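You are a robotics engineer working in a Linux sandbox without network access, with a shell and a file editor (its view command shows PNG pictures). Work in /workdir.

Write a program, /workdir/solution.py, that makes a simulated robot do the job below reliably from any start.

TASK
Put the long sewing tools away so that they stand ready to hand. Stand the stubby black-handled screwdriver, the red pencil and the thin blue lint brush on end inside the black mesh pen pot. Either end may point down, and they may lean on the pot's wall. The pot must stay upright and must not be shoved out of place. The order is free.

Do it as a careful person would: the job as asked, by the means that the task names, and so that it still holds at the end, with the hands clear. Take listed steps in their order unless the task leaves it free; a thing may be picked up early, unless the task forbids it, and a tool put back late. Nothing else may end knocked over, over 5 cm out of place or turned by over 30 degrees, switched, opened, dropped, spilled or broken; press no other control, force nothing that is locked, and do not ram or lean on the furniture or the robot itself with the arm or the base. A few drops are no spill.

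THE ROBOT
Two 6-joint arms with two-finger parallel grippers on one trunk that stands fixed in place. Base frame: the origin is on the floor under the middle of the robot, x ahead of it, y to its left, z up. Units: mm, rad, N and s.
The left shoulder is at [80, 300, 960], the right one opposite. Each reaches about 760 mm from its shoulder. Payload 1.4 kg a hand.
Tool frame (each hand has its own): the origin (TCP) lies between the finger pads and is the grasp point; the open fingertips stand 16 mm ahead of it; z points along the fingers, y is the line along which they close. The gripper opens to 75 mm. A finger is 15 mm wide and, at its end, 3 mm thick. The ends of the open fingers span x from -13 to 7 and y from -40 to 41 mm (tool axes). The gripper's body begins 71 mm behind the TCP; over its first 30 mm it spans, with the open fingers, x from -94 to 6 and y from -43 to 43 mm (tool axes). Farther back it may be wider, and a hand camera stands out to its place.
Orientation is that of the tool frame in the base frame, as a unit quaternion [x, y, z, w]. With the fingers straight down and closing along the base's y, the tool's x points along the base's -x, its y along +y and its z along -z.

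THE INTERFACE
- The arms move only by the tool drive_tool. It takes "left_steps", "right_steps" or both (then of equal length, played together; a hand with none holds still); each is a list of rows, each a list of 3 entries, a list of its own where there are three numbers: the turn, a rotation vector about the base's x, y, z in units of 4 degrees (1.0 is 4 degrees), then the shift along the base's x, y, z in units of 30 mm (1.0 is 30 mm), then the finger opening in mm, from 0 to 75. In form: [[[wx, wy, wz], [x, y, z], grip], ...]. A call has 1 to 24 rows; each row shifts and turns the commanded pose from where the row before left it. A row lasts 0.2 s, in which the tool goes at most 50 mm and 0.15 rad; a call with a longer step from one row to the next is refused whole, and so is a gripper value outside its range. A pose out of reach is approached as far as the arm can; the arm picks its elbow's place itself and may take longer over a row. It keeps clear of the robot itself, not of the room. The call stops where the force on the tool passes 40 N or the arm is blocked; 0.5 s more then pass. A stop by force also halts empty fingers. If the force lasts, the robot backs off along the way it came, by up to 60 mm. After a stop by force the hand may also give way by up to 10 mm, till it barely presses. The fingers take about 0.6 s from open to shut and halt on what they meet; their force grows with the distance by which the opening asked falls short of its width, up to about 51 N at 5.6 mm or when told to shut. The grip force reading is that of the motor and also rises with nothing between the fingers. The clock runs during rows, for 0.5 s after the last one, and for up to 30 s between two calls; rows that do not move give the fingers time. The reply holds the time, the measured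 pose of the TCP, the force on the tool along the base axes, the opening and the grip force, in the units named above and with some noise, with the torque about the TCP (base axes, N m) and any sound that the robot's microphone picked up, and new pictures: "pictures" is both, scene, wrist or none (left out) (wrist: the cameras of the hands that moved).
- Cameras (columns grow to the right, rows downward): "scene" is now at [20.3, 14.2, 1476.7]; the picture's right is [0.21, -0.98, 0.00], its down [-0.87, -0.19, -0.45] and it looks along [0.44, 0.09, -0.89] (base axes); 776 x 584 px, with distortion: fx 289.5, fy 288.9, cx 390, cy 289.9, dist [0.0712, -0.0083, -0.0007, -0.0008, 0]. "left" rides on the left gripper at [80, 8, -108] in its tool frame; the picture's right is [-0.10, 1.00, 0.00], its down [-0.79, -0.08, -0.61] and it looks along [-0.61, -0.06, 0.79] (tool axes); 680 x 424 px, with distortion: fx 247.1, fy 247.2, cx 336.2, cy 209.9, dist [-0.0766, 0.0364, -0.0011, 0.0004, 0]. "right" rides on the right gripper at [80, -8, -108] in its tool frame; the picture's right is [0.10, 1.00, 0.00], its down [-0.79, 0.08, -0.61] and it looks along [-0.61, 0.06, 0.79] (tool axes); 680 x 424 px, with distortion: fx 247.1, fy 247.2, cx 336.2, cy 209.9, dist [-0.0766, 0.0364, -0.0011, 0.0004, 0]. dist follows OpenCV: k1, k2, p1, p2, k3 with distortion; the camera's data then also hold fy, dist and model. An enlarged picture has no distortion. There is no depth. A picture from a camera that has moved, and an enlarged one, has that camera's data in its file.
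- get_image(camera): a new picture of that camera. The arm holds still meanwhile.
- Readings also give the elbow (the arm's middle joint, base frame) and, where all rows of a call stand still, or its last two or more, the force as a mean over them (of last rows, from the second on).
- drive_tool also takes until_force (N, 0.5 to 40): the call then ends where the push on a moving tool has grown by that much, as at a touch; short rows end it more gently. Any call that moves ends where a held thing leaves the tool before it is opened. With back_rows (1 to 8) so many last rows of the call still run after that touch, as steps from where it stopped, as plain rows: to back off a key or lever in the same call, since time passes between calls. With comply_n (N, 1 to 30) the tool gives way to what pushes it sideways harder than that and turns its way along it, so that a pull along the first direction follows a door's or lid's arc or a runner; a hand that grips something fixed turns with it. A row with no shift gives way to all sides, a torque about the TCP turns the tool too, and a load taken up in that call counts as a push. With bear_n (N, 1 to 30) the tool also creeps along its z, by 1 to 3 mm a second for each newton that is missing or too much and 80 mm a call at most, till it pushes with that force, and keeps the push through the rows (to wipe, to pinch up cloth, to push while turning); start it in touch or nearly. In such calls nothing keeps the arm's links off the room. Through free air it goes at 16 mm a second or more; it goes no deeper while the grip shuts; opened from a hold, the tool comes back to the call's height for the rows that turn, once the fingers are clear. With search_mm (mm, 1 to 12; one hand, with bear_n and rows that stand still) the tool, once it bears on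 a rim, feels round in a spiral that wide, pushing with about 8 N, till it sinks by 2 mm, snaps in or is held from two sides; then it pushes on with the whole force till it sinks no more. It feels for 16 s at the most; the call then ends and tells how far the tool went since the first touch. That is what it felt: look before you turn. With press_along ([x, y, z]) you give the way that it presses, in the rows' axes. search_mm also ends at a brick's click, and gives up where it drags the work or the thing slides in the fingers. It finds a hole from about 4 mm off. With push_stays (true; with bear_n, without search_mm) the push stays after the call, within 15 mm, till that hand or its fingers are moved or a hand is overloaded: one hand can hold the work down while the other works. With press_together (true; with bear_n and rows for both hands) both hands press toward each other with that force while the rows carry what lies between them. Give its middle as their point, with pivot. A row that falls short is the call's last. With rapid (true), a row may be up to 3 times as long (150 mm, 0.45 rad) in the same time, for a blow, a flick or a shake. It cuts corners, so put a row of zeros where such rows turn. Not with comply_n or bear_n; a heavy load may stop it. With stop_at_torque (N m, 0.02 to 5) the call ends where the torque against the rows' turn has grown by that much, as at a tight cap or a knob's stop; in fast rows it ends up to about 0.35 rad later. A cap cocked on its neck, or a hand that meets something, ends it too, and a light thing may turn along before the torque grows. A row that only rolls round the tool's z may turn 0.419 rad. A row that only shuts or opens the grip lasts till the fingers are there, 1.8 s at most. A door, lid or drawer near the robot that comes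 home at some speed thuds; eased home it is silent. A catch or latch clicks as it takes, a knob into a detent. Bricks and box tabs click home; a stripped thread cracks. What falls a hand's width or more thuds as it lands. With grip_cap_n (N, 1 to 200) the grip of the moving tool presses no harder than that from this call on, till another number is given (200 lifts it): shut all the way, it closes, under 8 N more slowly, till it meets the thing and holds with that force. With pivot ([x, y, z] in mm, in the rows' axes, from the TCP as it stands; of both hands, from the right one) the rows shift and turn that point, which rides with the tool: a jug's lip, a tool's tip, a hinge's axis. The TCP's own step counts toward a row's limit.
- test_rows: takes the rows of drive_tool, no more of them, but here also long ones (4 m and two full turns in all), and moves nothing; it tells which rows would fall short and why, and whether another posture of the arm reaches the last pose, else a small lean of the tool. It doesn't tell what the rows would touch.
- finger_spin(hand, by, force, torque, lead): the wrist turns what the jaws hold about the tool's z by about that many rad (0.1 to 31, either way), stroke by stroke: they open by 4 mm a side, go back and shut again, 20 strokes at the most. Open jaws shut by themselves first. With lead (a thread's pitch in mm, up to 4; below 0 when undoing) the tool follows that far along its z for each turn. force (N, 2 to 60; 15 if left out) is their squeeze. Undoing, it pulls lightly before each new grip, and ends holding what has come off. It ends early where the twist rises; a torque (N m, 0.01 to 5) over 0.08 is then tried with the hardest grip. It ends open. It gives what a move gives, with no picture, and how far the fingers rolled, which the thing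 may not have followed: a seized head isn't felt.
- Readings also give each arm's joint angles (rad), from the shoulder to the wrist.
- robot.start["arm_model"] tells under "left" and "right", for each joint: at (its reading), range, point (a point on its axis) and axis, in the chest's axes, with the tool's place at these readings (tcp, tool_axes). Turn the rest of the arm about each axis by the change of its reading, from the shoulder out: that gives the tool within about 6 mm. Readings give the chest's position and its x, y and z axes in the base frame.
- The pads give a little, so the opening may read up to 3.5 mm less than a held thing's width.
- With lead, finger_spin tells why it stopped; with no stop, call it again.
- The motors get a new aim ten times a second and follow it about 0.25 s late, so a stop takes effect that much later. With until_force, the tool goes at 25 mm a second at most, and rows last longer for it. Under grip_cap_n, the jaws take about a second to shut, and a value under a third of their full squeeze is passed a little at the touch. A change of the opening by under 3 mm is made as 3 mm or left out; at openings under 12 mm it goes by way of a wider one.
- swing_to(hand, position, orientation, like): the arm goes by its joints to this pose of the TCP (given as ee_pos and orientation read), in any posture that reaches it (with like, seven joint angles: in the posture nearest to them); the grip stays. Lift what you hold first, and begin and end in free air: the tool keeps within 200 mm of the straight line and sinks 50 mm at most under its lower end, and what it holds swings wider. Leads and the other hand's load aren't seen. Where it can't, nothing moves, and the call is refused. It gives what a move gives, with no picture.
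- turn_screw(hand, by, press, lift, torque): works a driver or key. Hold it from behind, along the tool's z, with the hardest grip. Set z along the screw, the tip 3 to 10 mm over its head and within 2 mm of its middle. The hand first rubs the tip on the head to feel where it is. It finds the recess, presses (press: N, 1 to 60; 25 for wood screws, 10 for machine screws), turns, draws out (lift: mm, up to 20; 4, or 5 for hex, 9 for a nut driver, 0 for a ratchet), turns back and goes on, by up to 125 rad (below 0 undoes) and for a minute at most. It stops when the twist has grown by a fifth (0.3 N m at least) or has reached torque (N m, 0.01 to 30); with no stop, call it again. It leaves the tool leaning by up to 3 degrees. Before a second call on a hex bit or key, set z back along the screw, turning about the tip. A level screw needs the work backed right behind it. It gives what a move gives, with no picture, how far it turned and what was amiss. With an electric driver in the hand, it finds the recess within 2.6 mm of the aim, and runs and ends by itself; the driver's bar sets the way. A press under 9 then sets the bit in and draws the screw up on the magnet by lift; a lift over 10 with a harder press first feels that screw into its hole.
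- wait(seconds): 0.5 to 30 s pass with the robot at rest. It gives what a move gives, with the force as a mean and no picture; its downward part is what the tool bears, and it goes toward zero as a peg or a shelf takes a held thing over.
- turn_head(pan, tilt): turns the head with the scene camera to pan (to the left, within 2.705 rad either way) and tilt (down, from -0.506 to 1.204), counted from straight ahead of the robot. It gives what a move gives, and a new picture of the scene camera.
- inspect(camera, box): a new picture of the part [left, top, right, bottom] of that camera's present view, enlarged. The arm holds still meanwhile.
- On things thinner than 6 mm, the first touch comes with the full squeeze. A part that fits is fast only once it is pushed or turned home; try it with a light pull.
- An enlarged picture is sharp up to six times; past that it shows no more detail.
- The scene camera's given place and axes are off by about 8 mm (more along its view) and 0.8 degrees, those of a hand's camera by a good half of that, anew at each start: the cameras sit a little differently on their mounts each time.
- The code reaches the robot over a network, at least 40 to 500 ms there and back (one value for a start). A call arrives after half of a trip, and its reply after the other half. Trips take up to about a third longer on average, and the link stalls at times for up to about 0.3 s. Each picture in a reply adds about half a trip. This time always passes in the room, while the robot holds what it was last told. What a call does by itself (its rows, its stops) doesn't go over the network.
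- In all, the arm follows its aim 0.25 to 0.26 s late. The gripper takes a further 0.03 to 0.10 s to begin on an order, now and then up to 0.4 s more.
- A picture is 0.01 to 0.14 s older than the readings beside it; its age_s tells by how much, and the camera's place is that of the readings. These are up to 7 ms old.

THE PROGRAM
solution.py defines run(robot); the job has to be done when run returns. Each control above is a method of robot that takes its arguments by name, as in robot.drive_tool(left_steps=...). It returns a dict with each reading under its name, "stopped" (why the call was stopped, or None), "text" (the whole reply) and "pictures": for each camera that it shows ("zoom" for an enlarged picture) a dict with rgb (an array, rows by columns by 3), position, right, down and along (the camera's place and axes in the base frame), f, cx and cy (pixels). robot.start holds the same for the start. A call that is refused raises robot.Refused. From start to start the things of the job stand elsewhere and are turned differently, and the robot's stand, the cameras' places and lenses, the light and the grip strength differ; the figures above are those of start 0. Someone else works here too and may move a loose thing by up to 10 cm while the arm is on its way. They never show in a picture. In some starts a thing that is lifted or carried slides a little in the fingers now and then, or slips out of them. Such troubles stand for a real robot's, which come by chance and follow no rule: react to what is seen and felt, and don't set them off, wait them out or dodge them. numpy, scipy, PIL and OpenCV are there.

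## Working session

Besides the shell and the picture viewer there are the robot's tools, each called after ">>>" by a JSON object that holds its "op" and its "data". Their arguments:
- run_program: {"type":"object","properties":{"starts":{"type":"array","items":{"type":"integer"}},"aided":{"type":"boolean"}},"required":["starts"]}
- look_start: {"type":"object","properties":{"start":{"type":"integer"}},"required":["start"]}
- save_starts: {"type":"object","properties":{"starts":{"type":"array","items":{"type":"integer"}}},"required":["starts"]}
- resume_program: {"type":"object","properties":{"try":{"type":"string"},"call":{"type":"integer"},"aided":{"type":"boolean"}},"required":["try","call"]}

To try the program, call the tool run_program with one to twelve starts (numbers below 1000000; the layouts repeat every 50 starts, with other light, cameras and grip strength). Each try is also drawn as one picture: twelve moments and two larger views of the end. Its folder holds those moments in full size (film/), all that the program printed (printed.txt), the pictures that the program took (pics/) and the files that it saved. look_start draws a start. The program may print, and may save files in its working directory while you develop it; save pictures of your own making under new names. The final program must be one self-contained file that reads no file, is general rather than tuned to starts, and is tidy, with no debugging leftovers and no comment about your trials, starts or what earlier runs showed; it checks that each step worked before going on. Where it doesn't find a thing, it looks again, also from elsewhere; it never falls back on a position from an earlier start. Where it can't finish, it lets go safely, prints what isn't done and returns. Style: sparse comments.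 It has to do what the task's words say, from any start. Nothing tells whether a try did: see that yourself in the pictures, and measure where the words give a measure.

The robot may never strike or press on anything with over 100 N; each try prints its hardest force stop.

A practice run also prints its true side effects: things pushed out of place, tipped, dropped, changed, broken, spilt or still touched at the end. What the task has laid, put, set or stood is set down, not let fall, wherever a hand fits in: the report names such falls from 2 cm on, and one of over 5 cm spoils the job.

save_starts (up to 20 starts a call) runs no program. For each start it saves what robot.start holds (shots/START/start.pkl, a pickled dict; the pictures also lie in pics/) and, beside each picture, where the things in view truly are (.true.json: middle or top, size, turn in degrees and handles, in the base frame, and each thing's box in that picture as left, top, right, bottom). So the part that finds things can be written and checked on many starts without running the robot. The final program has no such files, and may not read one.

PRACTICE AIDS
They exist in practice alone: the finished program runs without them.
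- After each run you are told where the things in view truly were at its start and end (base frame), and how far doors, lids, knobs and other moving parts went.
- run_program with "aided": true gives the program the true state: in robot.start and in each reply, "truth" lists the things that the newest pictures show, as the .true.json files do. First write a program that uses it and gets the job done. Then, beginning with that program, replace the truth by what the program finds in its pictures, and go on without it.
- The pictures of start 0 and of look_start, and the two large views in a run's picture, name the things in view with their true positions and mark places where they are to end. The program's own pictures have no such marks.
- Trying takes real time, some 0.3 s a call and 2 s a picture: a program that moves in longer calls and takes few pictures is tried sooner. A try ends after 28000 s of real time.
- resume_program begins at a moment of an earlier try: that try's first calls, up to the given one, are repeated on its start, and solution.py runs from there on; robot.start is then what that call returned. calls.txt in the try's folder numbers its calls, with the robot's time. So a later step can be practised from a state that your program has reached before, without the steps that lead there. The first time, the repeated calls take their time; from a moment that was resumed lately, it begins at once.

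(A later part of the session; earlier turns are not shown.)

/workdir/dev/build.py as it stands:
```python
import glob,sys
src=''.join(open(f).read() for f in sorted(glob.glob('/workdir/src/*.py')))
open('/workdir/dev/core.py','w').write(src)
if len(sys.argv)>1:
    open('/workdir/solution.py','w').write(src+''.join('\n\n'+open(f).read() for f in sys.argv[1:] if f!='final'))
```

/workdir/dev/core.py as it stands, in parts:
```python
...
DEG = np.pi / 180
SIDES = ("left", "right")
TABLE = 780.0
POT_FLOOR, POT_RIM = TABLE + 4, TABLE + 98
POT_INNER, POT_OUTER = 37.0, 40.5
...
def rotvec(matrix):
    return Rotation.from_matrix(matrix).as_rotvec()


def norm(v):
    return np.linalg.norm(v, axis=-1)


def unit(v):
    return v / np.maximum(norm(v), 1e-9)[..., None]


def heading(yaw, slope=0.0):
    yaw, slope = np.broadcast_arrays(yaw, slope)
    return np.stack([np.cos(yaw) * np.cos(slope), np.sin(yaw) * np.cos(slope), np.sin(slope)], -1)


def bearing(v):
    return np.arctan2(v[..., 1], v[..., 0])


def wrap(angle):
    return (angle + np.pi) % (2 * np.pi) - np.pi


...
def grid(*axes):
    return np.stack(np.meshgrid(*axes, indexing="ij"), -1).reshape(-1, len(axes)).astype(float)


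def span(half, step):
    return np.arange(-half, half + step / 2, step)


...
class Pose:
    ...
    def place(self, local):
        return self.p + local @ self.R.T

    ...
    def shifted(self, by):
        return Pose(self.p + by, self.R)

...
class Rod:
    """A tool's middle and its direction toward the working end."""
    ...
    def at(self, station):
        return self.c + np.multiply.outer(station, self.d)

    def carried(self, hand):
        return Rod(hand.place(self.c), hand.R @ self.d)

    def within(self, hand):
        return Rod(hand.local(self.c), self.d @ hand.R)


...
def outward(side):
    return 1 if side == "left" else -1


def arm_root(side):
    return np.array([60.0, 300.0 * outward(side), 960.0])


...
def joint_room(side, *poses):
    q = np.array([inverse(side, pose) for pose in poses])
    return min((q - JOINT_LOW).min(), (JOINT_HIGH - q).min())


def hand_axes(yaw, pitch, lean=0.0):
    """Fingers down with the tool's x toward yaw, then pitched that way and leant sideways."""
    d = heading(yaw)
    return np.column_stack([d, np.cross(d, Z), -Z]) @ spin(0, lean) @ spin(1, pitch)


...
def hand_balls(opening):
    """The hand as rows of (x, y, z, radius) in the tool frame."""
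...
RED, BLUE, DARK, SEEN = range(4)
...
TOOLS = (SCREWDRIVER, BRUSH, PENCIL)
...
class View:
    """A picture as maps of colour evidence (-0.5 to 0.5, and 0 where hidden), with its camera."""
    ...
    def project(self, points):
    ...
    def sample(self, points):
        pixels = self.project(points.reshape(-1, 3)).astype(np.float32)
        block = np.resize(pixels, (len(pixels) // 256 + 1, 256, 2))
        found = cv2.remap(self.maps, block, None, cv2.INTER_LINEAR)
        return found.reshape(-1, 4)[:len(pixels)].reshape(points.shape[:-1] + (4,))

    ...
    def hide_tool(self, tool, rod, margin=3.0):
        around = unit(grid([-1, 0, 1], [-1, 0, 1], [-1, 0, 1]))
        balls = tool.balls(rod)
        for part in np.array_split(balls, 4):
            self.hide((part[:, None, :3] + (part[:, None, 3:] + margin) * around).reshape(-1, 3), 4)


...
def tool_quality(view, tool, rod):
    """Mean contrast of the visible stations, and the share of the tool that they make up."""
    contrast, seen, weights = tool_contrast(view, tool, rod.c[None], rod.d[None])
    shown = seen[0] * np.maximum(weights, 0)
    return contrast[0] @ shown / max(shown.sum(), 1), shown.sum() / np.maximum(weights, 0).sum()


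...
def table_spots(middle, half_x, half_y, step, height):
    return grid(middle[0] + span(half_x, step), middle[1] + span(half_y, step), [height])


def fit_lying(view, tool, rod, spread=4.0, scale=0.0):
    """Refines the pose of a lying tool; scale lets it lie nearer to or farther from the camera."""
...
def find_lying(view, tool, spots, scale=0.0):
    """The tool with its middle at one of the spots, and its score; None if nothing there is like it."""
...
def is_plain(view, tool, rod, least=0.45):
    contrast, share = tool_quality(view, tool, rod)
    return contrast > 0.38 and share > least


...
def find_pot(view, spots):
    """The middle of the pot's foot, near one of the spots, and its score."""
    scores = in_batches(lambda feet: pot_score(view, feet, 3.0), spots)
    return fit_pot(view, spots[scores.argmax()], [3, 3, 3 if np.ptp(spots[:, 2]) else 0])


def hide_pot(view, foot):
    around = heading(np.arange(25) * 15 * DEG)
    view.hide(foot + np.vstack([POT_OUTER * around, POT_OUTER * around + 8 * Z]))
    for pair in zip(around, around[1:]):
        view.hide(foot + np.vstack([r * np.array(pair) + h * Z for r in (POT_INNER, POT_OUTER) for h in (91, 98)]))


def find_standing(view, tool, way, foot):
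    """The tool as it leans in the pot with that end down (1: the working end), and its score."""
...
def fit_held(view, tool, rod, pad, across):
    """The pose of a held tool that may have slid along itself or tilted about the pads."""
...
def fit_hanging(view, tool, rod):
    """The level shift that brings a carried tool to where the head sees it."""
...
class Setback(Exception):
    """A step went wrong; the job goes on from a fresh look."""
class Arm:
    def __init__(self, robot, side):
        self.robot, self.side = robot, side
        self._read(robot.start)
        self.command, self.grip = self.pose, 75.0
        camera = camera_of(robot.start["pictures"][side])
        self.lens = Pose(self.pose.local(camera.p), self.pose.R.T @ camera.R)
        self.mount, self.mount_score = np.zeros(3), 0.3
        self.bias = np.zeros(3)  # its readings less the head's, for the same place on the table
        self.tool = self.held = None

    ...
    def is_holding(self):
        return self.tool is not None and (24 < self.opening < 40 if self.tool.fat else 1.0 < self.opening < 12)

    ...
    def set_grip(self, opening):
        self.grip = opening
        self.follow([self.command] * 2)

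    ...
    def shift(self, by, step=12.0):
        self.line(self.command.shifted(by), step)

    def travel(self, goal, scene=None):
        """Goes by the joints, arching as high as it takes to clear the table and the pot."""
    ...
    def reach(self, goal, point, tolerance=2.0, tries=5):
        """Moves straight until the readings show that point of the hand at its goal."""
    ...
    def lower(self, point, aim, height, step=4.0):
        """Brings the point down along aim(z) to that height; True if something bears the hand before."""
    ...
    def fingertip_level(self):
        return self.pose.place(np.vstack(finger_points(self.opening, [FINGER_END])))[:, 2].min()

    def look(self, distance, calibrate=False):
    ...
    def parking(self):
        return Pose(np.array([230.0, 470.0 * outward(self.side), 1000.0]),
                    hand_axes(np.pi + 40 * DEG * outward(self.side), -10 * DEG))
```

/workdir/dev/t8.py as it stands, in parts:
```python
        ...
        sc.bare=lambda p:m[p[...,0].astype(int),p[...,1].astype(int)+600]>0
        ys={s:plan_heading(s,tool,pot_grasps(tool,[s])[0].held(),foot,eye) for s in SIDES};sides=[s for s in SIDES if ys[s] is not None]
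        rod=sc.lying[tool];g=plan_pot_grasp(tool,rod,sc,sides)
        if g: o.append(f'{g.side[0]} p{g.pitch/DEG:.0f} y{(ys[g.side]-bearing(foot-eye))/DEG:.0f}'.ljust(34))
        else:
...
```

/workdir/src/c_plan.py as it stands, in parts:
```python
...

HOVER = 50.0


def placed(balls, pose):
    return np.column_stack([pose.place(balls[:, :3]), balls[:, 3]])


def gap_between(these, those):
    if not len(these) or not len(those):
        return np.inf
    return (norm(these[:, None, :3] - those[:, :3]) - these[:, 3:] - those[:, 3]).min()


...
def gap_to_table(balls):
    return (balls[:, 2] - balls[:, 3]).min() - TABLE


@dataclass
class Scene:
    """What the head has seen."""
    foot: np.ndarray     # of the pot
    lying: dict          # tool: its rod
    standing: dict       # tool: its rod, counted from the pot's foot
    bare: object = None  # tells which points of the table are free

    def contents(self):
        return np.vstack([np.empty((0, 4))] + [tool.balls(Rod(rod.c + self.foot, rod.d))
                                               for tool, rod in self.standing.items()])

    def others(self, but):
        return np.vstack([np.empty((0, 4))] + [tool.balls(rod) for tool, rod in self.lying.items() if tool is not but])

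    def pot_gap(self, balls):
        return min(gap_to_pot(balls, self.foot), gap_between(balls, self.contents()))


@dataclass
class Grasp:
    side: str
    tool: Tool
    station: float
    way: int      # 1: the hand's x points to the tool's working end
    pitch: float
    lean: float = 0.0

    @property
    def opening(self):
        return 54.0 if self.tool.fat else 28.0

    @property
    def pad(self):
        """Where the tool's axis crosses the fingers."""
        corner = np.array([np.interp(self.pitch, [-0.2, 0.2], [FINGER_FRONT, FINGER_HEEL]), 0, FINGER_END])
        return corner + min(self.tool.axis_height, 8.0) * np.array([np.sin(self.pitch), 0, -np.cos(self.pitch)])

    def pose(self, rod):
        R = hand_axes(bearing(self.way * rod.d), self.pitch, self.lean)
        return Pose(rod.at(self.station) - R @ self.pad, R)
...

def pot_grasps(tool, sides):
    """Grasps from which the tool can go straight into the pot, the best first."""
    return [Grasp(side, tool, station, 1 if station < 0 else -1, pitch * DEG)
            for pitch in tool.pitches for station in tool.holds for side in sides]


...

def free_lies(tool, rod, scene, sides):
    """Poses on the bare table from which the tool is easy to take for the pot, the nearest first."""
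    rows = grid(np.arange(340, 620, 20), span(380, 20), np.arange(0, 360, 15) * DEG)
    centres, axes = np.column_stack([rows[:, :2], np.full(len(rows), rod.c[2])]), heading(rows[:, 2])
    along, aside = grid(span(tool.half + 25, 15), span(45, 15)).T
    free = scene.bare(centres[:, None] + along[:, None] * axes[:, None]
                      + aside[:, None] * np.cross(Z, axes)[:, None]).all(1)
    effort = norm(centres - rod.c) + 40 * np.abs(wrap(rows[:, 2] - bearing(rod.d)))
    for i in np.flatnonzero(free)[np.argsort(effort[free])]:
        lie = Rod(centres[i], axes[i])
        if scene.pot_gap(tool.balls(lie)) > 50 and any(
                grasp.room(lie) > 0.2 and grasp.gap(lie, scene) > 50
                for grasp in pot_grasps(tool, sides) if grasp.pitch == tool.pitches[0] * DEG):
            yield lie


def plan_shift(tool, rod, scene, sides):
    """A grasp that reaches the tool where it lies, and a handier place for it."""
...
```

```bash
cd /workdir; python3 - <<'E'
s=open('src/c_plan.py').read()
old=s[s.index("def pot_grasps"):s.index("def free_lies")]
new='''def pot_grasps(tool, sides, pitches, leans=(0,)):
    """Grasps from which the tool can go straight into the pot."""
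    return [Grasp(side, tool, station, 1 if station < 0 else -1, pitch * DEG, lean * DEG)
            for pitch, lean, station, side in itertools.product(pitches, leans, tool.holds, sides)]


def plan_pot_grasp(tool, rod, scene, sides):
    def worth(grasp):
        return min(grasp.room(rod), 0.3) + grasp.pitch - 1.5 * abs(grasp.lean) + min(grasp.gap(rod, scene), 50) / 200

    grasps = pot_grasps(tool, sides, tool.pitches, (0, -8, 8, -16, 16) if tool.fat else (0, -7, 7))
    return max((grasp for grasp in grasps if grasp.room(rod) > 0.1 and grasp.gap(rod, scene) > 18),
               key=worth, default=None)


'''
s=s.replace(old,new)
s=s.replace('''        if scene.pot_gap(tool.balls(lie)) > 50 and any(
                grasp.room(lie) > 0.2 and grasp.gap(lie, scene) > 50
                for grasp in pot_grasps(tool, sides) if grasp.pitch == tool.pitches[0] * DEG):
''','''        if scene.pot_gap(tool.balls(lie)) > 50 and any(
                grasp.room(lie) > 0.28 and grasp.gap(lie, scene) > 50 for grasp in grasps):
''').replace('''    for i in np.flatnonzero(free)''','''    grasps = pot_grasps(tool, sides, tool.pitches[:1])
    for i in np.flatnonzero(free)''')
s=s[:s.index("@dataclass\nclass Entry")]+'''@dataclass
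class Entry:
    """How a held tool goes into the pot."""
    R: np.ndarray
    end: np.ndarray     # the lower end, in the tool frame
    spot: np.ndarray    # where that end meets the floor, from the pot's foot
    down: np.ndarray    # the way in

    def aim(self, foot, height):
        """Where the lower end is while it is that high over the pot's floor."""
        return foot + self.spot + height * self.down / self.down[2]

    def pose(self, foot, height):
        return Pose(self.aim(foot, height) - self.R @ self.end, self.R)

    def room(self, side, foot):
        return joint_room(side, self.pose(foot, 0), self.pose(foot, OVER_POT + 8))


def pointing(yaw, slant):
    """The hand with its fingers that far from straight down, toward yaw, and its camera below."""
    return hand_axes(yaw + np.pi, -slant)


def lower_end(tool, held):
    way = 1 if held.d[0] > 0 else -1
    return way, held.at(way * tool.half)


def viewpoint(side, yaw, end, foot):
    """A pose short of the pot, with the tool above its contents, from which the hand's camera sees the rim."""
    R = pointing(yaw, 42 * DEG)
    height = POT_RIM + 45 - (R @ end)[2]
    near = Pose(foot * (X + Y) + height * Z - 0.8 * (height - POT_RIM - 50) * heading(yaw), R)
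    poses = (near.shifted(back * unit((arm_root(side) - foot) * (X + Y))) for back in range(0, 160, 20))
    return next((pose for pose in poses if joint_room(side, pose) > 0.1), near)


def entries(tool, held, yaw):
    """Ways in at the pot's middle, the best first; the screwdriver leans so that the fingers clear the rim."""
    way, end = lower_end(tool, held)
    upright = np.arccos(way * held.d[2])
    floor = (POT_FLOOR - TABLE) * Z
    if not tool.fat:
        tilts = [pointing(yaw, min(upright - lean * DEG, 76 * DEG)) for lean in (0, 7, 14)]
        return [Entry(R, end, floor, way * R @ held.d) for R in tilts]
    tilts = [pointing(yaw, np.clip(slant * DEG, upright - 22 * DEG, upright)) for slant in (50, 55, 60, 65)]
    return [Entry(R, end, floor + 9 * heading(yaw) - R @ (held.at(-33 * way) - end) * (X + Y), -Z) for R in tilts]


def plan_heading(side, tool, held, foot, eye):
    """Where the fingers should point at the pot, with the head's view of it left free; None if out of reach."""
    def worth(yaw):
        rooms = [entry.room(side, foot) for entry in entries(tool, held, yaw)]
        rank = next((i for i, room in enumerate(rooms) if room > 0.08), None)
        if rank is None or joint_room(side, viewpoint(side, yaw, lower_end(tool, held)[1], foot)) < 0.1:
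            return -np.inf
        aside = -outward(side) * wrap(yaw - bearing(foot - eye))
        return 0.5 * min(rooms[rank], 0.4) - 0.12 * rank - 0.6 * abs(aside - 65 * DEG)

    yaw = max(-outward(side) * np.arange(0, 121, 5) * DEG, key=worth)
    return yaw if worth(yaw) > -np.inf else None


def plan_entry(side, tool, held, yaw, scene, avoid=()):
    """The lean and the spot on the floor that keep the tool and the hand clearest of pot and contents."""
    ways = entries(tool, held, yaw)
    ways = [entry for entry in ways if entry.room(side, scene.foot) > 0.05] or ways[-1 if tool.fat else 0:][:1]
    if tool.fat:
        return ways[0]
    contents, hand = scene.contents(), hand_balls(20)

    def worth(entry):
        line = entry.aim(scene.foot, np.arange(0, 125, 6.0)[:, None])
        wall = (POT_INNER - 4 - norm(line[:17, :2] - scene.foot[:2]) + np.linspace(8, 0, 17)).min()
        balls = placed(hand, entry.pose(scene.foot, 0))
        return 0.1 * wall + min(wall, gap_between(np.column_stack([line, np.full(len(line), 4)]), contents) + 3,
                                gap_between(balls, contents) + 8, gap_to_table(balls) - 10,
                                *(norm(line[14] - scene.foot - point) for point in avoid))

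    shifts = grid(span(28, 4), span(28, 4), [0])
    return max((Entry(way.R, way.end, way.spot + shift, way.down) for way in ways for shift in shifts[norm(shifts) <= 28]),
               key=worth)
'''
s=s.replace("HOVER = 50.0\n","HOVER = 50.0      # of the fingertips over the table\nOVER_POT = 112.0  # of a tool's lower end over the pot's floor\n")
open('src/c_plan.py','w').write(s)
s=open('dev/t8.py').read()
s=s.replace("pot_grasps(tool,[s])","pot_grasps(tool,[s],[25])").replace("p{g.pitch/DEG:.0f} y","p{g.pitch/DEG:.0f} l{g.lean/DEG:.0f} y")
open('dev/t8.py','w').write(s)
E
cat > src/e_job.py <<'E'


# ---------------------------------------------------------------- the job

class Job:
    def __init__(self, robot):
        self.robot = robot
        self.arms = {side: Arm(robot, side) for side in SIDES}
        self.head = self.scene = None
        self.inserted = {}  # tool: which end went down

    # ------------------------------------------------------------ the head

    def aim_head(self, pan=0.0, tilt=0.95):
        picture = self.robot.turn_head(pan=pan, tilt=tilt)["pictures"]["scene"]
        self.head = View(picture, 850)

    def zoom(self, points):
        """An enlarged view that takes in the points."""
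        pixels = self.head.project(points)
        middle, size = (pixels.min(0) + pixels.max(0)) / 2, self.head.size
        half = size / 2 * np.clip((np.ptp(pixels, axis=0) / size).max(), 1 / 8, 1)
        middle = np.clip(middle, half, size - half)
        box = [int(round(v)) for v in (*(middle - half), *(middle + half))]
        picture = self.robot.inspect(camera="scene", box=box)["pictures"]["zoom"]
        return View(picture, norm(points.mean(0) - self.head.camera.p))

    def watch_pot(self, reach, top=POT_RIM + 30):
        """Finds the pot again within reach of where it was; the view, and how far the pot had moved."""
        foot = self.scene.foot
        view = self.zoom(grid(foot[0] + span(reach + 45, reach + 45), foot[1] + span(reach + 45, reach + 45), [TABLE, top]))
        found, score = find_pot(view, table_spots(foot, reach, reach, 4, TABLE))
        if score < 0.25:
            raise Setback("the pot is not to be seen")
        self.scene.foot = found
        return view, norm(found - foot)

    def find_contents(self, view):
        hide_pot(view, self.scene.foot)
        for tool, way in self.inserted.items():
            rod, _ = find_standing(view, tool, way, self.scene.foot)
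            if is_plain(view, tool, rod, 0.15):
                self.scene.standing[tool] = Rod(rod.c - self.scene.foot, rod.d)

    def survey(self, wide=False):
        """Looks over the table for the pot, the tools and the free room."""
        far, side = (900, 620) if wide else (760, 450)
        views = [self.zoom(grid([290, far], [-60 * sign, side * sign], [TABLE, POT_RIM])) for sign in (1, -1)]
        middle, half = [(far + 290) / 2, 0], (far - 290) / 2
        foot, score = max((find_pot(view, table_spots(middle, half, side, 5, TABLE)) for view in views),
                          key=lambda found: found[1])
        if score < 0.25:
            raise Setback("the pot is not to be seen")

        def bare(points):
            found = np.array([view.sample(points * (X + Y) + TABLE * Z) for view in views])
            seen = found[..., SEEN] > 0.99
            return seen.any(0) & ~(seen & (found[..., :SEEN].max(-1) > -0.1)).any(0)

        self.scene = Scene(foot, {}, {}, bare)
        for tool in TOOLS:
            spots = table_spots(middle, half, side, 3, TABLE + tool.axis_height)
            finds = [find_lying(view, tool, spots[norm(spots[:, :2] - foot[:2]) > POT_OUTER]) for view in views]
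            rod, score = max(finds, key=lambda found: found[1])
            if score > 0.25 * tool.half:
                self.scene.lying[tool] = rod
        if self.inserted:
            self.find_contents(self.watch_pot(12, POT_RIM + 90)[0])
        for tool in self.scene.standing:
            self.scene.lying.pop(tool, None)
        for tool in self.scene.lying:
            self.inserted.pop(tool, None)

    # ------------------------------------------------------------ the hands

    def park(self, arm):
        if norm(arm.pose.p - arm.parking().p) > 25:
            arm.travel(arm.parking(), self.scene)

    def pick(self, arm, grasp):
        """Takes a lying tool and lifts it a little."""
        tool, rod = grasp.tool, self.scene.lying[grasp.tool]
        gap = grasp.gap(rod, self.scene)
        hover = grasp.pose(rod).shifted(HOVER * Z)
        hover = hover.shifted(max(40 - gap, 0) * unit((hover.place(-60 * (X + Z)) - self.scene.foot) * (X + Y)))
        arm.grip = 60.0
        arm.travel(max((hover.shifted(arm.bias), hover, grasp.pose(rod).shifted(HOVER * Z)),
                       key=lambda pose: joint_room(arm.side, pose) > 0), self.scene)
        view = arm.look(200, calibrate=True)
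        seen, _ = find_lying(view, tool, table_spots(rod.c + arm.bias, 50, 50, 2, rod.c[2]), 0.04)
        if seen is None or seen.d @ rod.d < 0.96:
            raise Setback(f"the {tool.name} is not where it was")
        surprise = norm((seen.c - rod.c - arm.bias)[:2])
        arm.bias = (seen.c - rod.c) * (X + Y)
        if surprise > max(gap - 8, 18):
            raise Setback(f"the {tool.name} may have been moved")
        arm.grip = grasp.opening
        for _ in range(3):
            goal = grasp.pose(seen)
            if joint_room(arm.side, goal, goal.shifted(25 * Z)) < -0.02:
                raise Setback(f"the {tool.name} is out of this hand's reach")
            aim = goal.place(grasp.pad)
            arm.reach(goal.shifted(34 * Z), grasp.pad, 3.0, 3)
            arm.shift(-14 * Z)
            if not arm.lower(grasp.pad, lambda z: aim * (X + Y) + z * Z, aim[2] - 35):
                raise Setback("the fingers did not find the table")
            view = arm.look(150)
            level = arm.fingertip_level() + tool.axis_height
            seen, _ = fit_lying(view, tool, Rod(seen.c * (X + Y) + level * Z, seen.d), 4.0, 0.01)
            if not is_plain(view, tool, seen, 0.3):
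                raise Setback(f"the {tool.name} is not between the fingers")
            error = grasp.pose(seen).place(grasp.pad) - arm.pose.place(grasp.pad)
            if abs(error @ seen.d) < (3.5 if tool.fat else 5) and abs(error @ np.cross(Z, seen.d)) < 6:
                break
        if tool.fat:
            arm.reach(arm.pose.shifted(max(level - arm.pose.place(grasp.pad)[2], 0) * Z), grasp.pad, 1.5, 6)
        elif abs(grasp.lean) > 10 * DEG:
            arm.set_grip(15.0)
            arm.shift(-5 * Z)
        arm.set_grip(0.0)
        held = seen.within(arm.pose)
        arm.tool, arm.held = tool, Rod(held.c * (X + Z), unit(held.d * (X + Z)))
        if not arm.is_holding():
            arm.tool = None
            raise Setback(f"the fingers missed the {tool.name}")
        arm.shift(45 * Z, 8.0)

    def lay(self, arm, grasp, lie):
        """Sets the held tool down on the table."""
        goal = grasp.pose(lie).shifted(arm.bias)
        aim = goal.place(grasp.pad)
        arm.travel(goal.shifted(38 * Z), self.scene)
        arm.shift(-18 * Z)
        arm.lower(grasp.pad, lambda z: aim * (X + Y) + z * Z, aim[2] - 35)
        self.let_go(arm, grasp.opening)

    def let_go(self, arm, opening):
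        arm.tool = None
        arm.set_grip(opening)
        arm.shift(60 * Z)

    def check_hold(self, arm, view):
        """Updates where the tool sits in the fingers."""
        pad = arm.held.at((np.array([0, 0, 10]) - arm.held.c) @ arm.held.d)
        rod, _ = fit_held(view, arm.tool, arm.held.carried(arm.pose), arm.pose.place(pad), arm.pose.R[:, 1])
        if is_plain(view, arm.tool, rod, 0.3):
            arm.held = rod.within(arm.pose)
        view.hide_tool(arm.tool, arm.held.carried(arm.pose))

    def sight_pot(self, arm, foot, reach):
        """The pot's foot as the arm's readings have it, from the hand's camera; None if it is not seen."""
        view = arm.look(norm(foot + 95 * Z - arm.pose.place(arm.lens.p)))
        self.check_hold(arm, view)
        found, score = find_pot(view, foot + grid(span(reach, 4), span(reach, 4), span(min(reach, 20), 4)))
        return found if score > 0.15 else None

    def insert(self, arm):
        """Stands the held tool in the pot."""
        tool, scene = arm.tool, self.scene
        for _ in range(3):
            yaw = plan_heading(arm.side, tool, arm.held, scene.foot, self.head.camera.p)
            if yaw is None:
                raise Setback("the pot is out of this hand's reach")
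            arm.travel(viewpoint(arm.side, yaw, lower_end(tool, arm.held)[1], scene.foot + arm.bias), scene)
            view, moved = self.watch_pot(110)
            if moved > 5:
                self.find_contents(view)
            if moved < 25:
                break
        foot = self.sight_pot(arm, scene.foot + arm.bias, 44)
        if foot is None:
            raise Setback("the hand does not see the pot")
        blocked = []
        for _ in range(3):
            entry = plan_entry(arm.side, tool, arm.held, yaw, scene, blocked)
            over = entry.pose(foot, OVER_POT + 25)
            arm.line(over if joint_room(arm.side, over) > 0 else entry.pose(foot, OVER_POT + 8), 15.0)
            arm.reach(entry.pose(foot, OVER_POT), entry.end, 2.5, 3)
            foot = self.line_up(arm, foot)
            arm.reach(entry.pose(foot, OVER_POT), entry.end, 2.0, 4)
            floor = foot[2] + entry.spot[2]

            def descend(height, step):
                return arm.lower(entry.end, lambda z: entry.aim(foot, z - floor), floor + height, step)

            borne = descend(62, 8.0)
            if tool.fat and not borne:
                nearer = self.sight_pot(arm, foot, 12)
                foot = foot if nearer is None else nearer
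                entry, floor = plan_entry(arm.side, tool, arm.held, yaw, scene), foot[2] + entry.spot[2]
                arm.reach(entry.pose(foot, 58), entry.end, 2.0, 4)
            borne = borne or descend(16, 8.0) or descend(-8, 4.0)
            height = arm.pose.place(entry.end)[2] - floor
            if height < 18:
                self.inserted[tool] = lower_end(tool, arm.held)[0]
                return self.let_go(arm, arm.opening + (9 if tool.fat else 14))
            blocked.append(entry.aim(0 * foot, height))
            arm.line(arm.command.shifted(entry.aim(foot, OVER_POT + 15) - entry.aim(foot, height)))
        raise Setback(f"the {tool.name} does not go down into the pot")

    def line_up(self, arm, foot):
        """Corrects the pot's foot in the arm's readings by how the head sees the tool over the pot."""
        expected = self.scene.foot
        view, moved = self.watch_pot(20, POT_RIM + 140)
        rod = arm.held.carried(arm.pose)
        rod = Rod(rod.c + expected - foot, rod.d)
        foot = foot + self.scene.foot - expected
        seen, _ = fit_hanging(view, arm.tool, rod)
        if is_plain(view, arm.tool, seen):
            end = lower_end(arm.tool, arm.held)[0] * arm.tool.half
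            foot = foot - (seen.at(end) - rod.at(end)) * (X + Y)
        return foot

    # ------------------------------------------------------------ the whole

    def step(self, tool):
        """Puts the tool into the pot, or first to where it is easier to take."""
        rod, scene = self.scene.lying[tool], self.scene
        held = pot_grasps(tool, SIDES, tool.pitches)[0].held()
        sides = [side for side in SIDES if plan_heading(side, tool, held, scene.foot, self.head.camera.p) is not None]
        grasp, lie = plan_pot_grasp(tool, rod, scene, sides), None
        if grasp is None:
            grasp, lie = plan_shift(tool, rod, scene, sides)
        if grasp is None:
            raise Setback(f"no hand reaches the {tool.name} and the pot")
        arm = self.arms[grasp.side]
        self.pick(arm, grasp)
        if lie is None:
            self.insert(arm)
        else:
            self.lay(arm, grasp, lie)

    def recover(self):
        for arm in self.arms.values():
            if arm.tool:
                raise RuntimeError("holding")
            if arm.pose.p[2] < POT_RIM:
                self.let_go(arm, max(arm.opening, 30))

    def work(self):
        self.aim_head()
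        for _ in range(14):
            try:
                for arm in self.arms.values():
                    self.park(arm)
                self.survey()
                todo = [tool for tool in TOOLS if tool in self.scene.lying]
                if not todo:
                    break
                self.step(todo[0])
            except Setback as setback:
                print("setback:", setback)
                self.recover()
        print("in the pot:", [tool.name for tool in self.scene.standing])


def run(robot):
    Job(robot).work()
E
python3 dev/build.py; timeout 400 python3 -u dev/t8.py | cut -c1-110
```

```text
0  SHIFT r s-27 p0 l0 d9 t-50         SHIFT r s5 p18 l-20 d122 t42       SHIFT l s0 p6 l28 d79 t23          2 
1  SHIFT r s-27 p0 l0 d9 t-103        SHIFT r s5 p-6 l0 d5 t-22          SHIFT l s0 p6 l0 d11 t-137         2 
2  r p25 l8 y58                       SHIFT r s5 p6 l-12 d58 t23         SHIFT l s0 p6 l20 d40 t25          2 
3  l p25 l0 y-62                      SHIFT r s5 p-18 l0 d81 t-93        l p25 l0 y-67                      2 
4  SHIFT r s-27 p6 l0 d15 t113        l p25 l0 y-63                      l p25 l0 y-63                      2 
5  r p25 l0 y63                       SHIFT r s5 p-36 l0 d184 t24        SHIFT l s0 p-12 l0 d39 t-45        2 
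6  r p20 l-16 y64                     SHIFT r s5 p6 l-16 d102 t-9        SHIFT l s0 p-18 l0 d12 t-67        2 
7  SHIFT r s-27 p0 l0 d9 t41          SHIFT r s20 p-24 l0 d166 t27       l p25 l0 y-65                      2 
8  r p25 l0 y62                       SHIFT r s5 p-12 l0 d18 t-111       SHIFT l s0 p-18 l0 d13 t43         2 
9  SHIFT r s-27 p6 l0 d1 t57          SHIFT r s20 p-12 l0 d93 t-33       l p25 l0 y-66                      2 
10 r p25 l0 y65                       SHIFT r s20 p-6 l0 d8 t77          SHIFT l s0 p-6 l0 d54 t-46         2 
11 SHIFT r s-27 p-30 l0 d43 t28       r p25 l0 y67                       SHIFT l s0 p-12 l0 d21 t54         2 
12 r p25 l0 y59                       SHIFT r s5 p6 l12 d56 t-36         SHIFT l s0 p-6 l0 d1 t45           2 
13 r p25 l0 y65                       r p10 l0 y65                       l p25 l0 y-65                      2 
14 SHIFT r s-27 p0 l0 d12 t-63        SHIFT r s5 p-24 l0 d24 t105        SHIFT l s0 p-12 l0 d4 t62          2 
15 SHIFT r s-27 p6 l0 d75 t37         SHIFT r s5 p-30 l0 d71 t56         SHIFT l s0 p18 l12 d62 t9          2 
16 r p20 l0 y66                       SHIFT r s5 p6 l0 d51 t40           SHIFT l s0 p6 l0 d9 t-40           2 
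17 SHIFT r s-27 p-24 l0 d64 t85       SHIFT r s5 p-6 l0 d14 t-64         SHIFT l s0 p-24 l0 d33 t-66        2 
18 SHIFT r s-27 p6 l0 d8 t-54         SHIFT l s5 p18 l0 d17 t127         SHIFT l s0 p-6 l0 d18 t76          2 
19 r p25 l0 y63                       r p25 l0 y63                       SHIFT l s0 p-12 l0 d2 t-76         2 
20 r p25 l0 y61                       SHIFT r s5 p6 l12 d40 t-33         SHIFT l s0 p-6 l0 d10 t52          2 
21 SHIFT r s-27 p-18 l0 d52 t-34      SHIFT r s5 p0 l0 d4 t-126          l p25 l0 y-63                      2 
22 r p25 l-16 y67                     SHIFT r s5 p12 l-8 d130 t36        l p25 l0 y-63                      2 
23 r p25 l0 y64                       r p25 l0 y64                       l p25 l0 y-51                      2 
24 r p25 l0 y58                       r p10 l7 y63                       r p25 l0 y63                       2 
25 r p25 l0 y64                       SHIFT r s5 p6 l0 d2 t-78           l p25 l0 y-66                      2 
26 SHIFT r s-27 p6 l28 d205 t-32      SHIFT r s20 p-18 l0 d66 t-104      SHIFT l s0 p6 l-12 d54 t40         2 
27 SHIFT r s-27 p-24 l0 d49 t-79      SHIFT r s5 p6 l24 d65 t-25         SHIFT l s-25 p6 l-8 d65 t58        2 
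28 r p20 l16 y63                      SHIFT r s5 p6 l0 d32 t48           l p25 l0 y-67                      2 
29 SHIFT l s-27 p-6 l0 d35 t-27       r p25 l0 y66                       SHIFT l s0 p0 l0 d9 t42            2 
[ 0.78045448 -0.11111767  1.83505239  1.24370421 -0.01427954  0.08107763]
```

```bash
cd /workdir; cat > dev/hook.py <<'E'
import pickle as _pk, traceback as _tb
np.set_printoptions(precision=1, suppress=True)
_T, _V, _L, _S = [], [], [], {'n': 0, 'depth': 0, 'truth': {}, 't': 0}
_NAME = {'screwdriver': 'stubby screwdriver', 'lint brush': 'lint brush', 'pencil': 'pencil'}
def _say(*a): _T.append(f"[{_S['n']}] " + ' '.join(f'{x:.2f}' if isinstance(x, float) else str(x) for x in a))
class _Robot:
    def __init__(s, r): s._r = r; s.start = r.start; s._note('start', {}, r.start)
    def _note(s, n, k, r):
        for t in r.get('truth') or []: _S['truth'][t['name']] = t
        _L.append((_S['n'], n, k, {a: b for a, b in r.items() if a not in ('pictures',)}))
        if r.get('stopped'): _say('STOPPED', r['stopped'][:150])
        for line in r.get('text', '').split('\n'):
            if 'sound' in line or 'thud' in line or 'heard' in line: _say('SOUND', line)
    def __getattr__(s, n):
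        def f(**k):
            _S['n'] += 1; r = getattr(s._r, n)(**k); s._note(n, k, r); return r
        return f
_vi = View.__init__
def _vinit(s, picture, distance):
    _vi(s, picture, distance); s.id = len(_V); s.pic = picture; s.distance = distance; s.im = picture['rgb'][..., ::-1].copy(); s.n = _S['n']; s.truth = dict(_S['truth']); _V.append(s)
View.__init__ = _vinit
def _poly(v, pts, col): cv2.polylines(v.im, [np.round(np.clip(v.project(pts), -3000, 3000) * 8).astype(np.int32)], False, col, 1, cv2.LINE_AA, 3)
def _rod(v, tool, rod, col=(0, 255, 0)):
    s, r = np.array(tool.profile).T; a = unit(np.cross(rod.d, rod.c - v.camera.p))
    _poly(v, np.vstack([rod.at(s) + r[:, None] * a, (rod.at(s) - r[:, None] * a)[::-1], rod.at(s[:1]) + r[0] * a]), col)
def _pot(v, f):
    for h, r in ((98, 40.5), (0, 40.5)): _poly(v, f + h * Z + r * heading(np.arange(41) * 9 * DEG), (0, 255, 255))
def _tr(name):
    t = _S['truth'].get(name); return f"true {t['centre']} yaw {t['yaw']} tilt {t['tilt']}" if t else ''
def _wrap(name, after):
    f = globals()[name]
    def g(*a, **k):
        _S['depth'] += 1
        try: r = f(*a, **k)
        finally: _S['depth'] -= 1
        if _S['depth'] == 0: after(r, *a)
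        return r
    globals()[name] = g
def _rodfit(name):
    def after(r, v, tool, *a):
        if r[0] is None:
            if 'dist' in v.pic and v.pic.get('dist') is not None: _say(name, f'v{v.id}', tool.name, None)
            return
        extra = ''
        if name in ('fit_held', 'fit_hanging', 'fit_lying'):
            _rod(v, tool, a[0], (255, 0, 255)); extra = f'moved {r[0].c - a[0].c} {rotvec(Rotation.align_vectors(r[0].d[None], a[0].d[None])[0].as_matrix()) / DEG}'
        _rod(v, tool, r[0]); _say(name, f'v{v.id}', tool.name, r[0].c, f'yaw {bearing(r[0].d) / DEG:.0f} tilt {np.arccos(abs(r[0].d[2])) / DEG:.0f} score {r[1]:.0f} q', *map(float, tool_quality(v, tool, r[0])), extra, _tr(_NAME[tool.name]) if name in ('find_standing', 'find_lying') else '')
    return after
for _n in ('find_lying', 'fit_lying', 'find_standing', 'fit_held', 'fit_hanging'): _wrap(_n, _rodfit(_n))
_wrap('find_pot', lambda r, v, *a: (_pot(v, r[0]), _say('find_pot', f'v{v.id}', r[0], float(r[1]))))
_wrap('fit_mount', lambda r, v, *a: _say('mount', f'v{v.id}', r[0], float(r[1])))
def _g(g): return g and f'{g.side} s{g.station} w{g.way} p{g.pitch / DEG:.0f} l{g.lean / DEG:.0f}'
_wrap('plan_pot_grasp', lambda r, *a: r and _say('POT GRASP', a[0].name, _g(r), 'room', float(r.room(a[1])), 'gap', float(r.gap(a[1], a[2]))))
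_wrap('plan_shift', lambda r, *a: _say('SHIFT', a[0].name, _g(r[0]), r[1] and (r[1].c, round(bearing(r[1].d) / DEG))))
_wrap('plan_entry', lambda r, *a: _say('entry yaw', round(a[3] / DEG), 'slant', round(np.arccos(-r.R[2, 2]) / DEG), 'spot', r.spot, 'end', r.end, 'down', r.down))
def _meth(cls, name, after):
    f = getattr(cls, name)
    def g(s, *a, **k):
        r = f(s, *a, **k); after(r, s, *a); return r
    setattr(cls, name, g)
_meth(Arm, 'lower', lambda r, s, p, aim, h, *a: _say('lower', r, 'at', s.pose.place(p), 'off', (s.pose.place(p) - aim(s.pose.place(p)[2]))[:2], 'to', float(h), 'tips', float(s.fingertip_level())))
_meth(Arm, 'reach', lambda r, s, g, p, *a: norm(g.place(p) - s.pose.place(p)) > 2.5 and _say('reach err', s.pose.place(p) - g.place(p)))
_meth(Arm, 'set_grip', lambda r, s, o: _say('grip', float(o), '->', s.opening))
_meth(Job, 'line_up', lambda r, s, arm, f: _say('line_up', r - f, 'bias', r - s.scene.foot, 'w', arm.opening))
_meth(Job, 'pick', lambda r, s, arm, g: _say('picked', arm.held.c, round(np.arctan2(arm.held.d[2], arm.held.d[0]) / DEG), 'plan', g.held().c, 'bias', arm.bias, 'w', arm.opening))
_si = Setback.__init__
Setback.__init__ = lambda s, m: (_si(s, m), _say('SETBACK', m))[0]
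_run = run
def run(robot):
    try: _run(_Robot(robot))
    except Exception: _say(_tb.format_exc()); print(_tb.format_exc()[-400:])
    finally:
        open('trace.txt', 'w').write('\n'.join(_T) + '\n')
        for v in _V:
            e = cv2.Canny((v.maps[..., 3] * 255).astype(np.uint8), 50, 100); v.im[e > 0] = (255, 200, 0)
            cv2.imwrite(f'v{v.id:02d}.jpg', v.im, [cv2.IMWRITE_JPEG_QUALITY, 88])
        _pk.dump({'calls': _L, 'views': [dict(n=v.n, distance=v.distance, camera=(v.camera.p, v.camera.R), truth=v.truth, pic={**v.pic, 'rgb': cv2.imencode('.png', v.pic['rgb'])[1]}) for v in _V]}, open('log.pkl', 'wb'))
E
python3 dev/build.py dev/hook.py && python3 -c "import solution"
```

```text
(no output)
```

>>> {"op": "run_program", "data": {"starts": [13], "aided": true}}

```text
start 13: the program ran to its end; ended at 221 s after 174 calls; force stops 0; side effects: none; picture: runs/006_start13/film.png
truly, at the start (base frame, mm): stubby screwdriver middle [403.0, -227.0, 796.0], turned 74.0 degrees; pen pot middle [505.0, -79.0, 829.0], turned -101.0 degrees; pencil middle [534.0, 197.0, 784.0], turned -85.0 degrees; lint brush middle [509.0, -311.0, 784.0], turned -75.0 degrees; marking chalk middle [674.0, 261.0, 783.0], turned -70.0 degrees; calico swatch middle [674.0, -233.0, 780.0], its own corners [[607.0, -181.0, 781.0], [611.0, -280.0, 780.0], [740.0, -282.0, 780.0], [735.0, -184.0, 781.0]], 100% lying open; marking chalk middle [671.0, 189.0, 783.0], turned -20.0 degrees; denim swatch middle [673.0, -94.0, 781.0], its own corners [[621.0, -28.0, 781.0], [600.0, -124.0, 781.0], [724.0, -157.0, 781.0], [745.0, -61.0, 781.0]], 100% lying open; cotton swatch middle [683.0, 47.0, 780.0], its own corners [[629.0, 112.0, 780.0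], [611.0, 15.0, 782.0], [736.0, -16.0, 780.0], [754.0, 81.0, 780.0]], 100% lying open; empty parts tray middle [790.0, 220.0, 789.0], turned -90.0 degrees; front machine bobbin cover middle [796.0, -502.0, 861.0], slid to 0.0 (shut 0.0, open 32.0); bobbin middle [797.0, -500.0, 853.0], turned -90.0 degrees
truly, at the end (base frame, mm): stubby screwdriver middle [508.0, -71.0, 832.0], turned -107.0 degrees; pen pot middle [503.0, -78.0, 829.0], turned -100.0 degrees; pencil middle [520.0, -91.0, 857.0], turned -174.0 degrees; lint brush middle [504.0, -83.0, 843.0], turned -120.0 degrees
truly, parts that move: front machine bobbin cover slides from 0 (shut) to 32 (open) mm: 0 at the start, 0 to 0 on the way, 0 at the end; front machine threader grip turns from 0 (shut) to 10 (open) degrees: -0 at the start, -0 to -0 on the way, -0 at the end; front machine needle bar slides from 0 (shut) to 32 (open) mm: 0 at the start, 0 to 0 on the way, 0 at the end; front machine presser foot slides from 0 (shut) to 9 (open) mm: -0 at the start, -0 to -0 on the way, -0 at the end; tweezers leg turns from 0 (shut) to 3 (open) degrees: -0 at the start, -0 to -0 on the way, -0 at the end; front machine tension dial turns from 0 (shut) to 200 (open) degrees: 80 at the start, 80 to 80 on the way, 80 at the end
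in the pot: ['screwdriver', 'pencil']
```

```bash
cd /workdir; cut -c1-210 runs/006_start13/trace.txt
```

```text
[5] find_pot v1 [507.4 -71.7 780. ] 0.34
[5] find_pot v2 [507.7 -72.6 780. ] 0.57
[5] find_lying v1 screwdriver [621.8 -88.6 796.5] yaw 119 tilt 90 score 12 q 0.58 0.45  true [403.0, -227.0, 796.0] yaw 74.0 tilt 0
[5] find_lying v2 screwdriver [ 402.3 -219.8  796.5] yaw 78 tilt 90 score 24 q 0.54 1.00  true [403.0, -227.0, 796.0] yaw 74.0 tilt 0
[5] find_lying v2 lint brush [ 511.5 -306.5  783.6] yaw -75 tilt 90 score 69 q 0.87 1.00  true [509.0, -311.0, 784.0] yaw -75.0 tilt 0
[5] find_lying v1 pencil [536.1 203.4 783.6] yaw -85 tilt 90 score 98 q 0.89 1.00  true [534.0, 197.0, 784.0] yaw -85.0 tilt 0
[5] POT GRASP screwdriver right s-32 w1 p25 l0 room 0.47 gap 78.33
[7] mount v3 [-5.5 -0.2  5.3] 0.51
[7] find_lying v3 screwdriver [ 405.4 -227.3  797.5] yaw 73 tilt 90 score 39 q 0.75 1.00  true [403.0, -227.0, 796.0] yaw 74.0 tilt 0
[18] lower True at [ 396.1 -257.2  792.3] off [0.3 0.7] to 762.46 tips 784.02
[19] fit_lying v4 screwdriver [ 404.5 -231.1  797.6] yaw 71 tilt 90 score 35 q 0.71 1.00 moved [-0.9 -3.7 -2.9] [ 0.   0.  -1.7] 
[32] lower True at [ 394.3 -261.4  792.9] off [ 0.2 -0. ] to 762.63 tips 784.49
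[33] fit_lying v5 screwdriver [ 404.5 -230.9  798.1] yaw 71 tilt 90 score 38 q 0.75 1.00 moved [-0.   0.1 -2.9] [0.  0.  0.3] 
[40] grip 0.00 -> 34.60
[41] picked [27.1 -0.  25.5] 25 plan [28.4  0.  22.3] bias [ 3.2 -7.5  0. ] w 34.60
[44] find_pot v6 [507.4 -72.8 780. ] 0.57
[45] fit_held v7 screwdriver [ 475.3 -128.1  952.6] yaw -133 tilt 9 score 30 q 0.70 1.00 moved [ 4.5  6.5 -4.1] [12.8 -9.1 -0.3] 
[45] find_pot v7 [501.8 -73.1 783.2] 0.35
[45] entry yaw 55 slant 49 spot [5.2 7.4 4. ] end [59.4 -0.  64.4] down [-0. -0. -1.]
[49] find_pot v8 [507.6 -72.9 780. ] 0.55
[49] fit_hanging v8 screwdriver [499.7 -63.6 941.3] yaw 63 tilt 3 score 1 q 0.26 1.00 moved [-12.9   1.8   0. ] [ 2.5 -1.3 -0. ] 
[49] line_up [ 0.1 -0.1  0. ] bias [-5.7 -0.3  3.2] w 34.60
[56] lower False at [506.4 -66.  849. ] off [-0.6 -0.2] to 849.23 tips 920.90
[57] fit_held v9 screwdriver [504.3 -68.9 894.2] yaw -124 tilt 5 score 30 q 0.66 1.00 moved [-1.9 -2.8 -1.7] [-4.5  3.2 -0. ] 
[57] find_pot v9 [504.4 -74.9 779.7] 0.41
[57] entry yaw 55 slant 50 spot [1.4 2.  4. ] end [65.6 -0.  59.4] down [-0. -0. -1.]
[64] lower False at [506.3 -72.4 799.2] off [0.6 0.5] to 799.67 tips 872.72
[71] lower True at [512.5 -69.9 782.2] off [6.8 3. ] to 775.67 tips 855.51
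[72] grip 43.40 -> 43.30
[76] find_pot v10 [505.3 -70.9 780. ] 0.29
[76] find_pot v11 [505.7 -71.8 780. ] 0.52
[76] find_lying v11 lint brush [ 511.5 -306.5  783.6] yaw -75 tilt 90 score 69 q 0.87 1.00  true [509.0, -311.0, 784.0] yaw -75.0 tilt 0
[76] find_lying v10 pencil [536.2 203.2 783.6] yaw -85 tilt 90 score 98 q 0.89 1.00  true [534.0, 197.0, 784.0] yaw -85.0 tilt 0
[77] find_pot v12 [505.4 -72.2 780. ] 0.53
[77] find_standing v12 screwdriver [522.  -61.  827.1] yaw -20 tilt 23 score 19 q 0.58 0.72  true [508.0, -71.0, 832.0] yaw -107.0 tilt 73
[77] POT GRASP lint brush right s-45 w1 p18 l0 room 0.53 gap 20.54
[80] mount v13 [-5.8 -0.   5.6] 0.52
[80] find_lying v13 lint brush [ 505.5 -311.1  772.1] yaw -77 tilt 90 score 48 q 0.69 1.00  true [509.0, -311.0, 784.0] yaw -75.0 tilt 0
[88] lower True at [ 495.7 -267.9  780.1] off [ 0.5 -0.6] to 737.07 tips 776.25
[89] fit_lying v14 lint brush [ 504.  -312.3  775.4] yaw -77 tilt 90 score 46 q 0.70 0.92 moved [-1.4 -1.2 -4.5] [ 0.   0.  -0.3] 
[90] grip 0.00 -> 6.20
[91] picked [38.   0.  31.6] 19 plan [39.9  0.  26.5] bias [-6.  -4.6 -0. ] w 6.20
[93] find_pot v15 [505.5 -72.  780. ] 0.52
[94] fit_held v16 lint brush [ 451.9 -145.3  963.8] yaw -124 tilt 22 score 29 q 0.60 0.79 moved [ -0.2  -0.5 -15.2] [ 5.7 -4.   0.1] 
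[94] find_pot v16 [499.5 -72.5 782.6] 0.33
[94] entry yaw 55 slant 64 spot [ -8. -16.   4.] end [101.7  -0.   68.2] down [ 0. -0. -1.]
[97] find_pot v17 [505.5 -72.  780. ] 0.50
[97] fit_hanging v17 lint brush [496.  -96.8 956.8] yaw -29 tilt 4 score 12 q 0.34 1.00 moved [-0.5 -9.   0. ] [-2.  -3.6 -0. ] 
[97] line_up [-0. -0.  0.] bias [-6.  -0.5  2.6] w 6.10
[106] lower False at [491.8 -88.3 848. ] off [0.3 0.2] to 848.61 tips 956.74
[112] lower False at [492.  -88.1 802. ] off [0.5 0.4] to 802.61 tips 910.74
[118] lower False at [491.6 -89.  779.1] off [ 0.1 -0.5] to 778.61 tips 887.85
[119] grip 20.10 -> 20.20
[123] find_pot v18 [505.3 -70.9 780. ] 0.29
[123] find_pot v19 [505.7 -71.8 780. ] 0.51
[123] find_lying v19 lint brush [548.5 -87.  783.6] yaw -174 tilt 90 score 21 q 0.41 1.00  true [500.0, -87.0, 841.0] yaw -130.0 tilt 73
[123] find_lying v18 pencil [536.2 203.1 783.6] yaw -85 tilt 90 score 98 q 0.89 1.00  true [534.0, 197.0, 784.0] yaw -85.0 tilt 0
[124] find_pot v20 [505.4 -72.2 780. ] 0.53
[124] find_standing v20 screwdriver [517.3 -57.3 830.9] yaw -137 tilt 3 score 12 q 0.49 0.68  true [508.0, -71.0, 832.0] yaw -107.0 tilt 73
[124] find_standing v20 lint brush [523.5 -78.3 841. ] yaw -45 tilt 15 score 36 q 0.62 0.84  true [500.0, -87.0, 841.0] yaw -130.0 tilt 73
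[124] POT GRASP pencil left s-52 w1 p25 l0 room 0.47 gap 241.59
[126] mount v21 [ 8.1 -0.1 -7.9] 0.50
[126] find_lying v21 pencil [531.9 196.4 774.7] yaw -87 tilt 90 score 94 q 0.87 1.00  true [534.0, 197.0, 784.0] yaw -85.0 tilt 0
[134] lower True at [531.2 248.1 782.6] off [ 1.8 -0.3] to 739.73 tips 778.80
[135] fit_lying v22 pencil [528.8 197.6 769.3] yaw -87 tilt 90 score 99 q 0.92 1.00 moved [ -3.1   1.1 -13.1] [ 0.   0.  -0.2] 
[136] grip 0.00 -> 6.40
[137] picked [37.4  0.  46.2] 26 plan [44.6  0.  34.7] bias [-4.3 -6.7 -0. ] w 6.40
[140] find_pot v23 [505.4 -72.  780. ] 0.51
[141] fit_held v24 pencil [474.8  24.8 996.6] yaw 108 tilt 23 score 63 q 0.73 0.84 moved [-0.   0.1  0.8] [ 0.4  0.1 -0. ] 
[141] find_pot v24 [517.9 -89.5 794.3] 0.21
[141] entry yaw -75 slant 64 spot [ -8. -12.   4.] end [115.8  -0.   83.4] down [ 0.  0. -1.]
[146] find_pot v25 [505.5 -72.1 780. ] 0.49
[146] fit_hanging v25 pencil [488.6 -72.2 985.8] yaw -37 tilt 3 score 69 q 0.71 1.00 moved [-9.8 12.1  0. ] [-2. -3.  0.] 
[146] line_up [ 5.3 -9.2 -0. ] bias [ 17.7 -26.5  14.3] w 6.40
[155] lower False at [ 515.5 -110.4  860.7] off [0.3 0.2] to 860.26 tips 988.95
[161] lower False at [ 514.4 -110.9  813.7] off [-0.8 -0.2] to 814.26 tips 941.94
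[167] lower True at [ 517.2 -112.1  797.7] off [ 2.  -1.4] to 790.26 tips 925.80
[168] grip 20.40 -> 20.40
[173] find_pot v26 [505.6 -70.4 780. ] 0.28
[173] find_pot v27 [506.  -71.5 780. ] 0.50
[173] find_lying v27 pencil [601.1 -95.9 783.6] yaw -3 tilt 90 score 88 q 0.83 1.00  true [520.0, -91.0, 857.0] yaw -174.0 tilt 84
[174] find_pot v28 [505.9 -71.7 780. ] 0.52
[174] find_standing v28 screwdriver [522.2 -66.5 827.4] yaw -33 tilt 23 score 10 q 0.41 0.70  true [508.0, -71.0, 832.0] yaw -107.0 tilt 73
[174] find_standing v28 lint brush [514.  -70.6 835.8] yaw 158 tilt 29 score -0 q 0.10 0.47  true [504.0, -83.0, 843.0] yaw -120.0 tilt 86
[174] find_standing v28 pencil [535.3 -84.6 871. ] yaw -102 tilt 6 score 90 q 0.91 0.89  true [520.0, -91.0, 857.0] yaw -174.0 tilt 84
```

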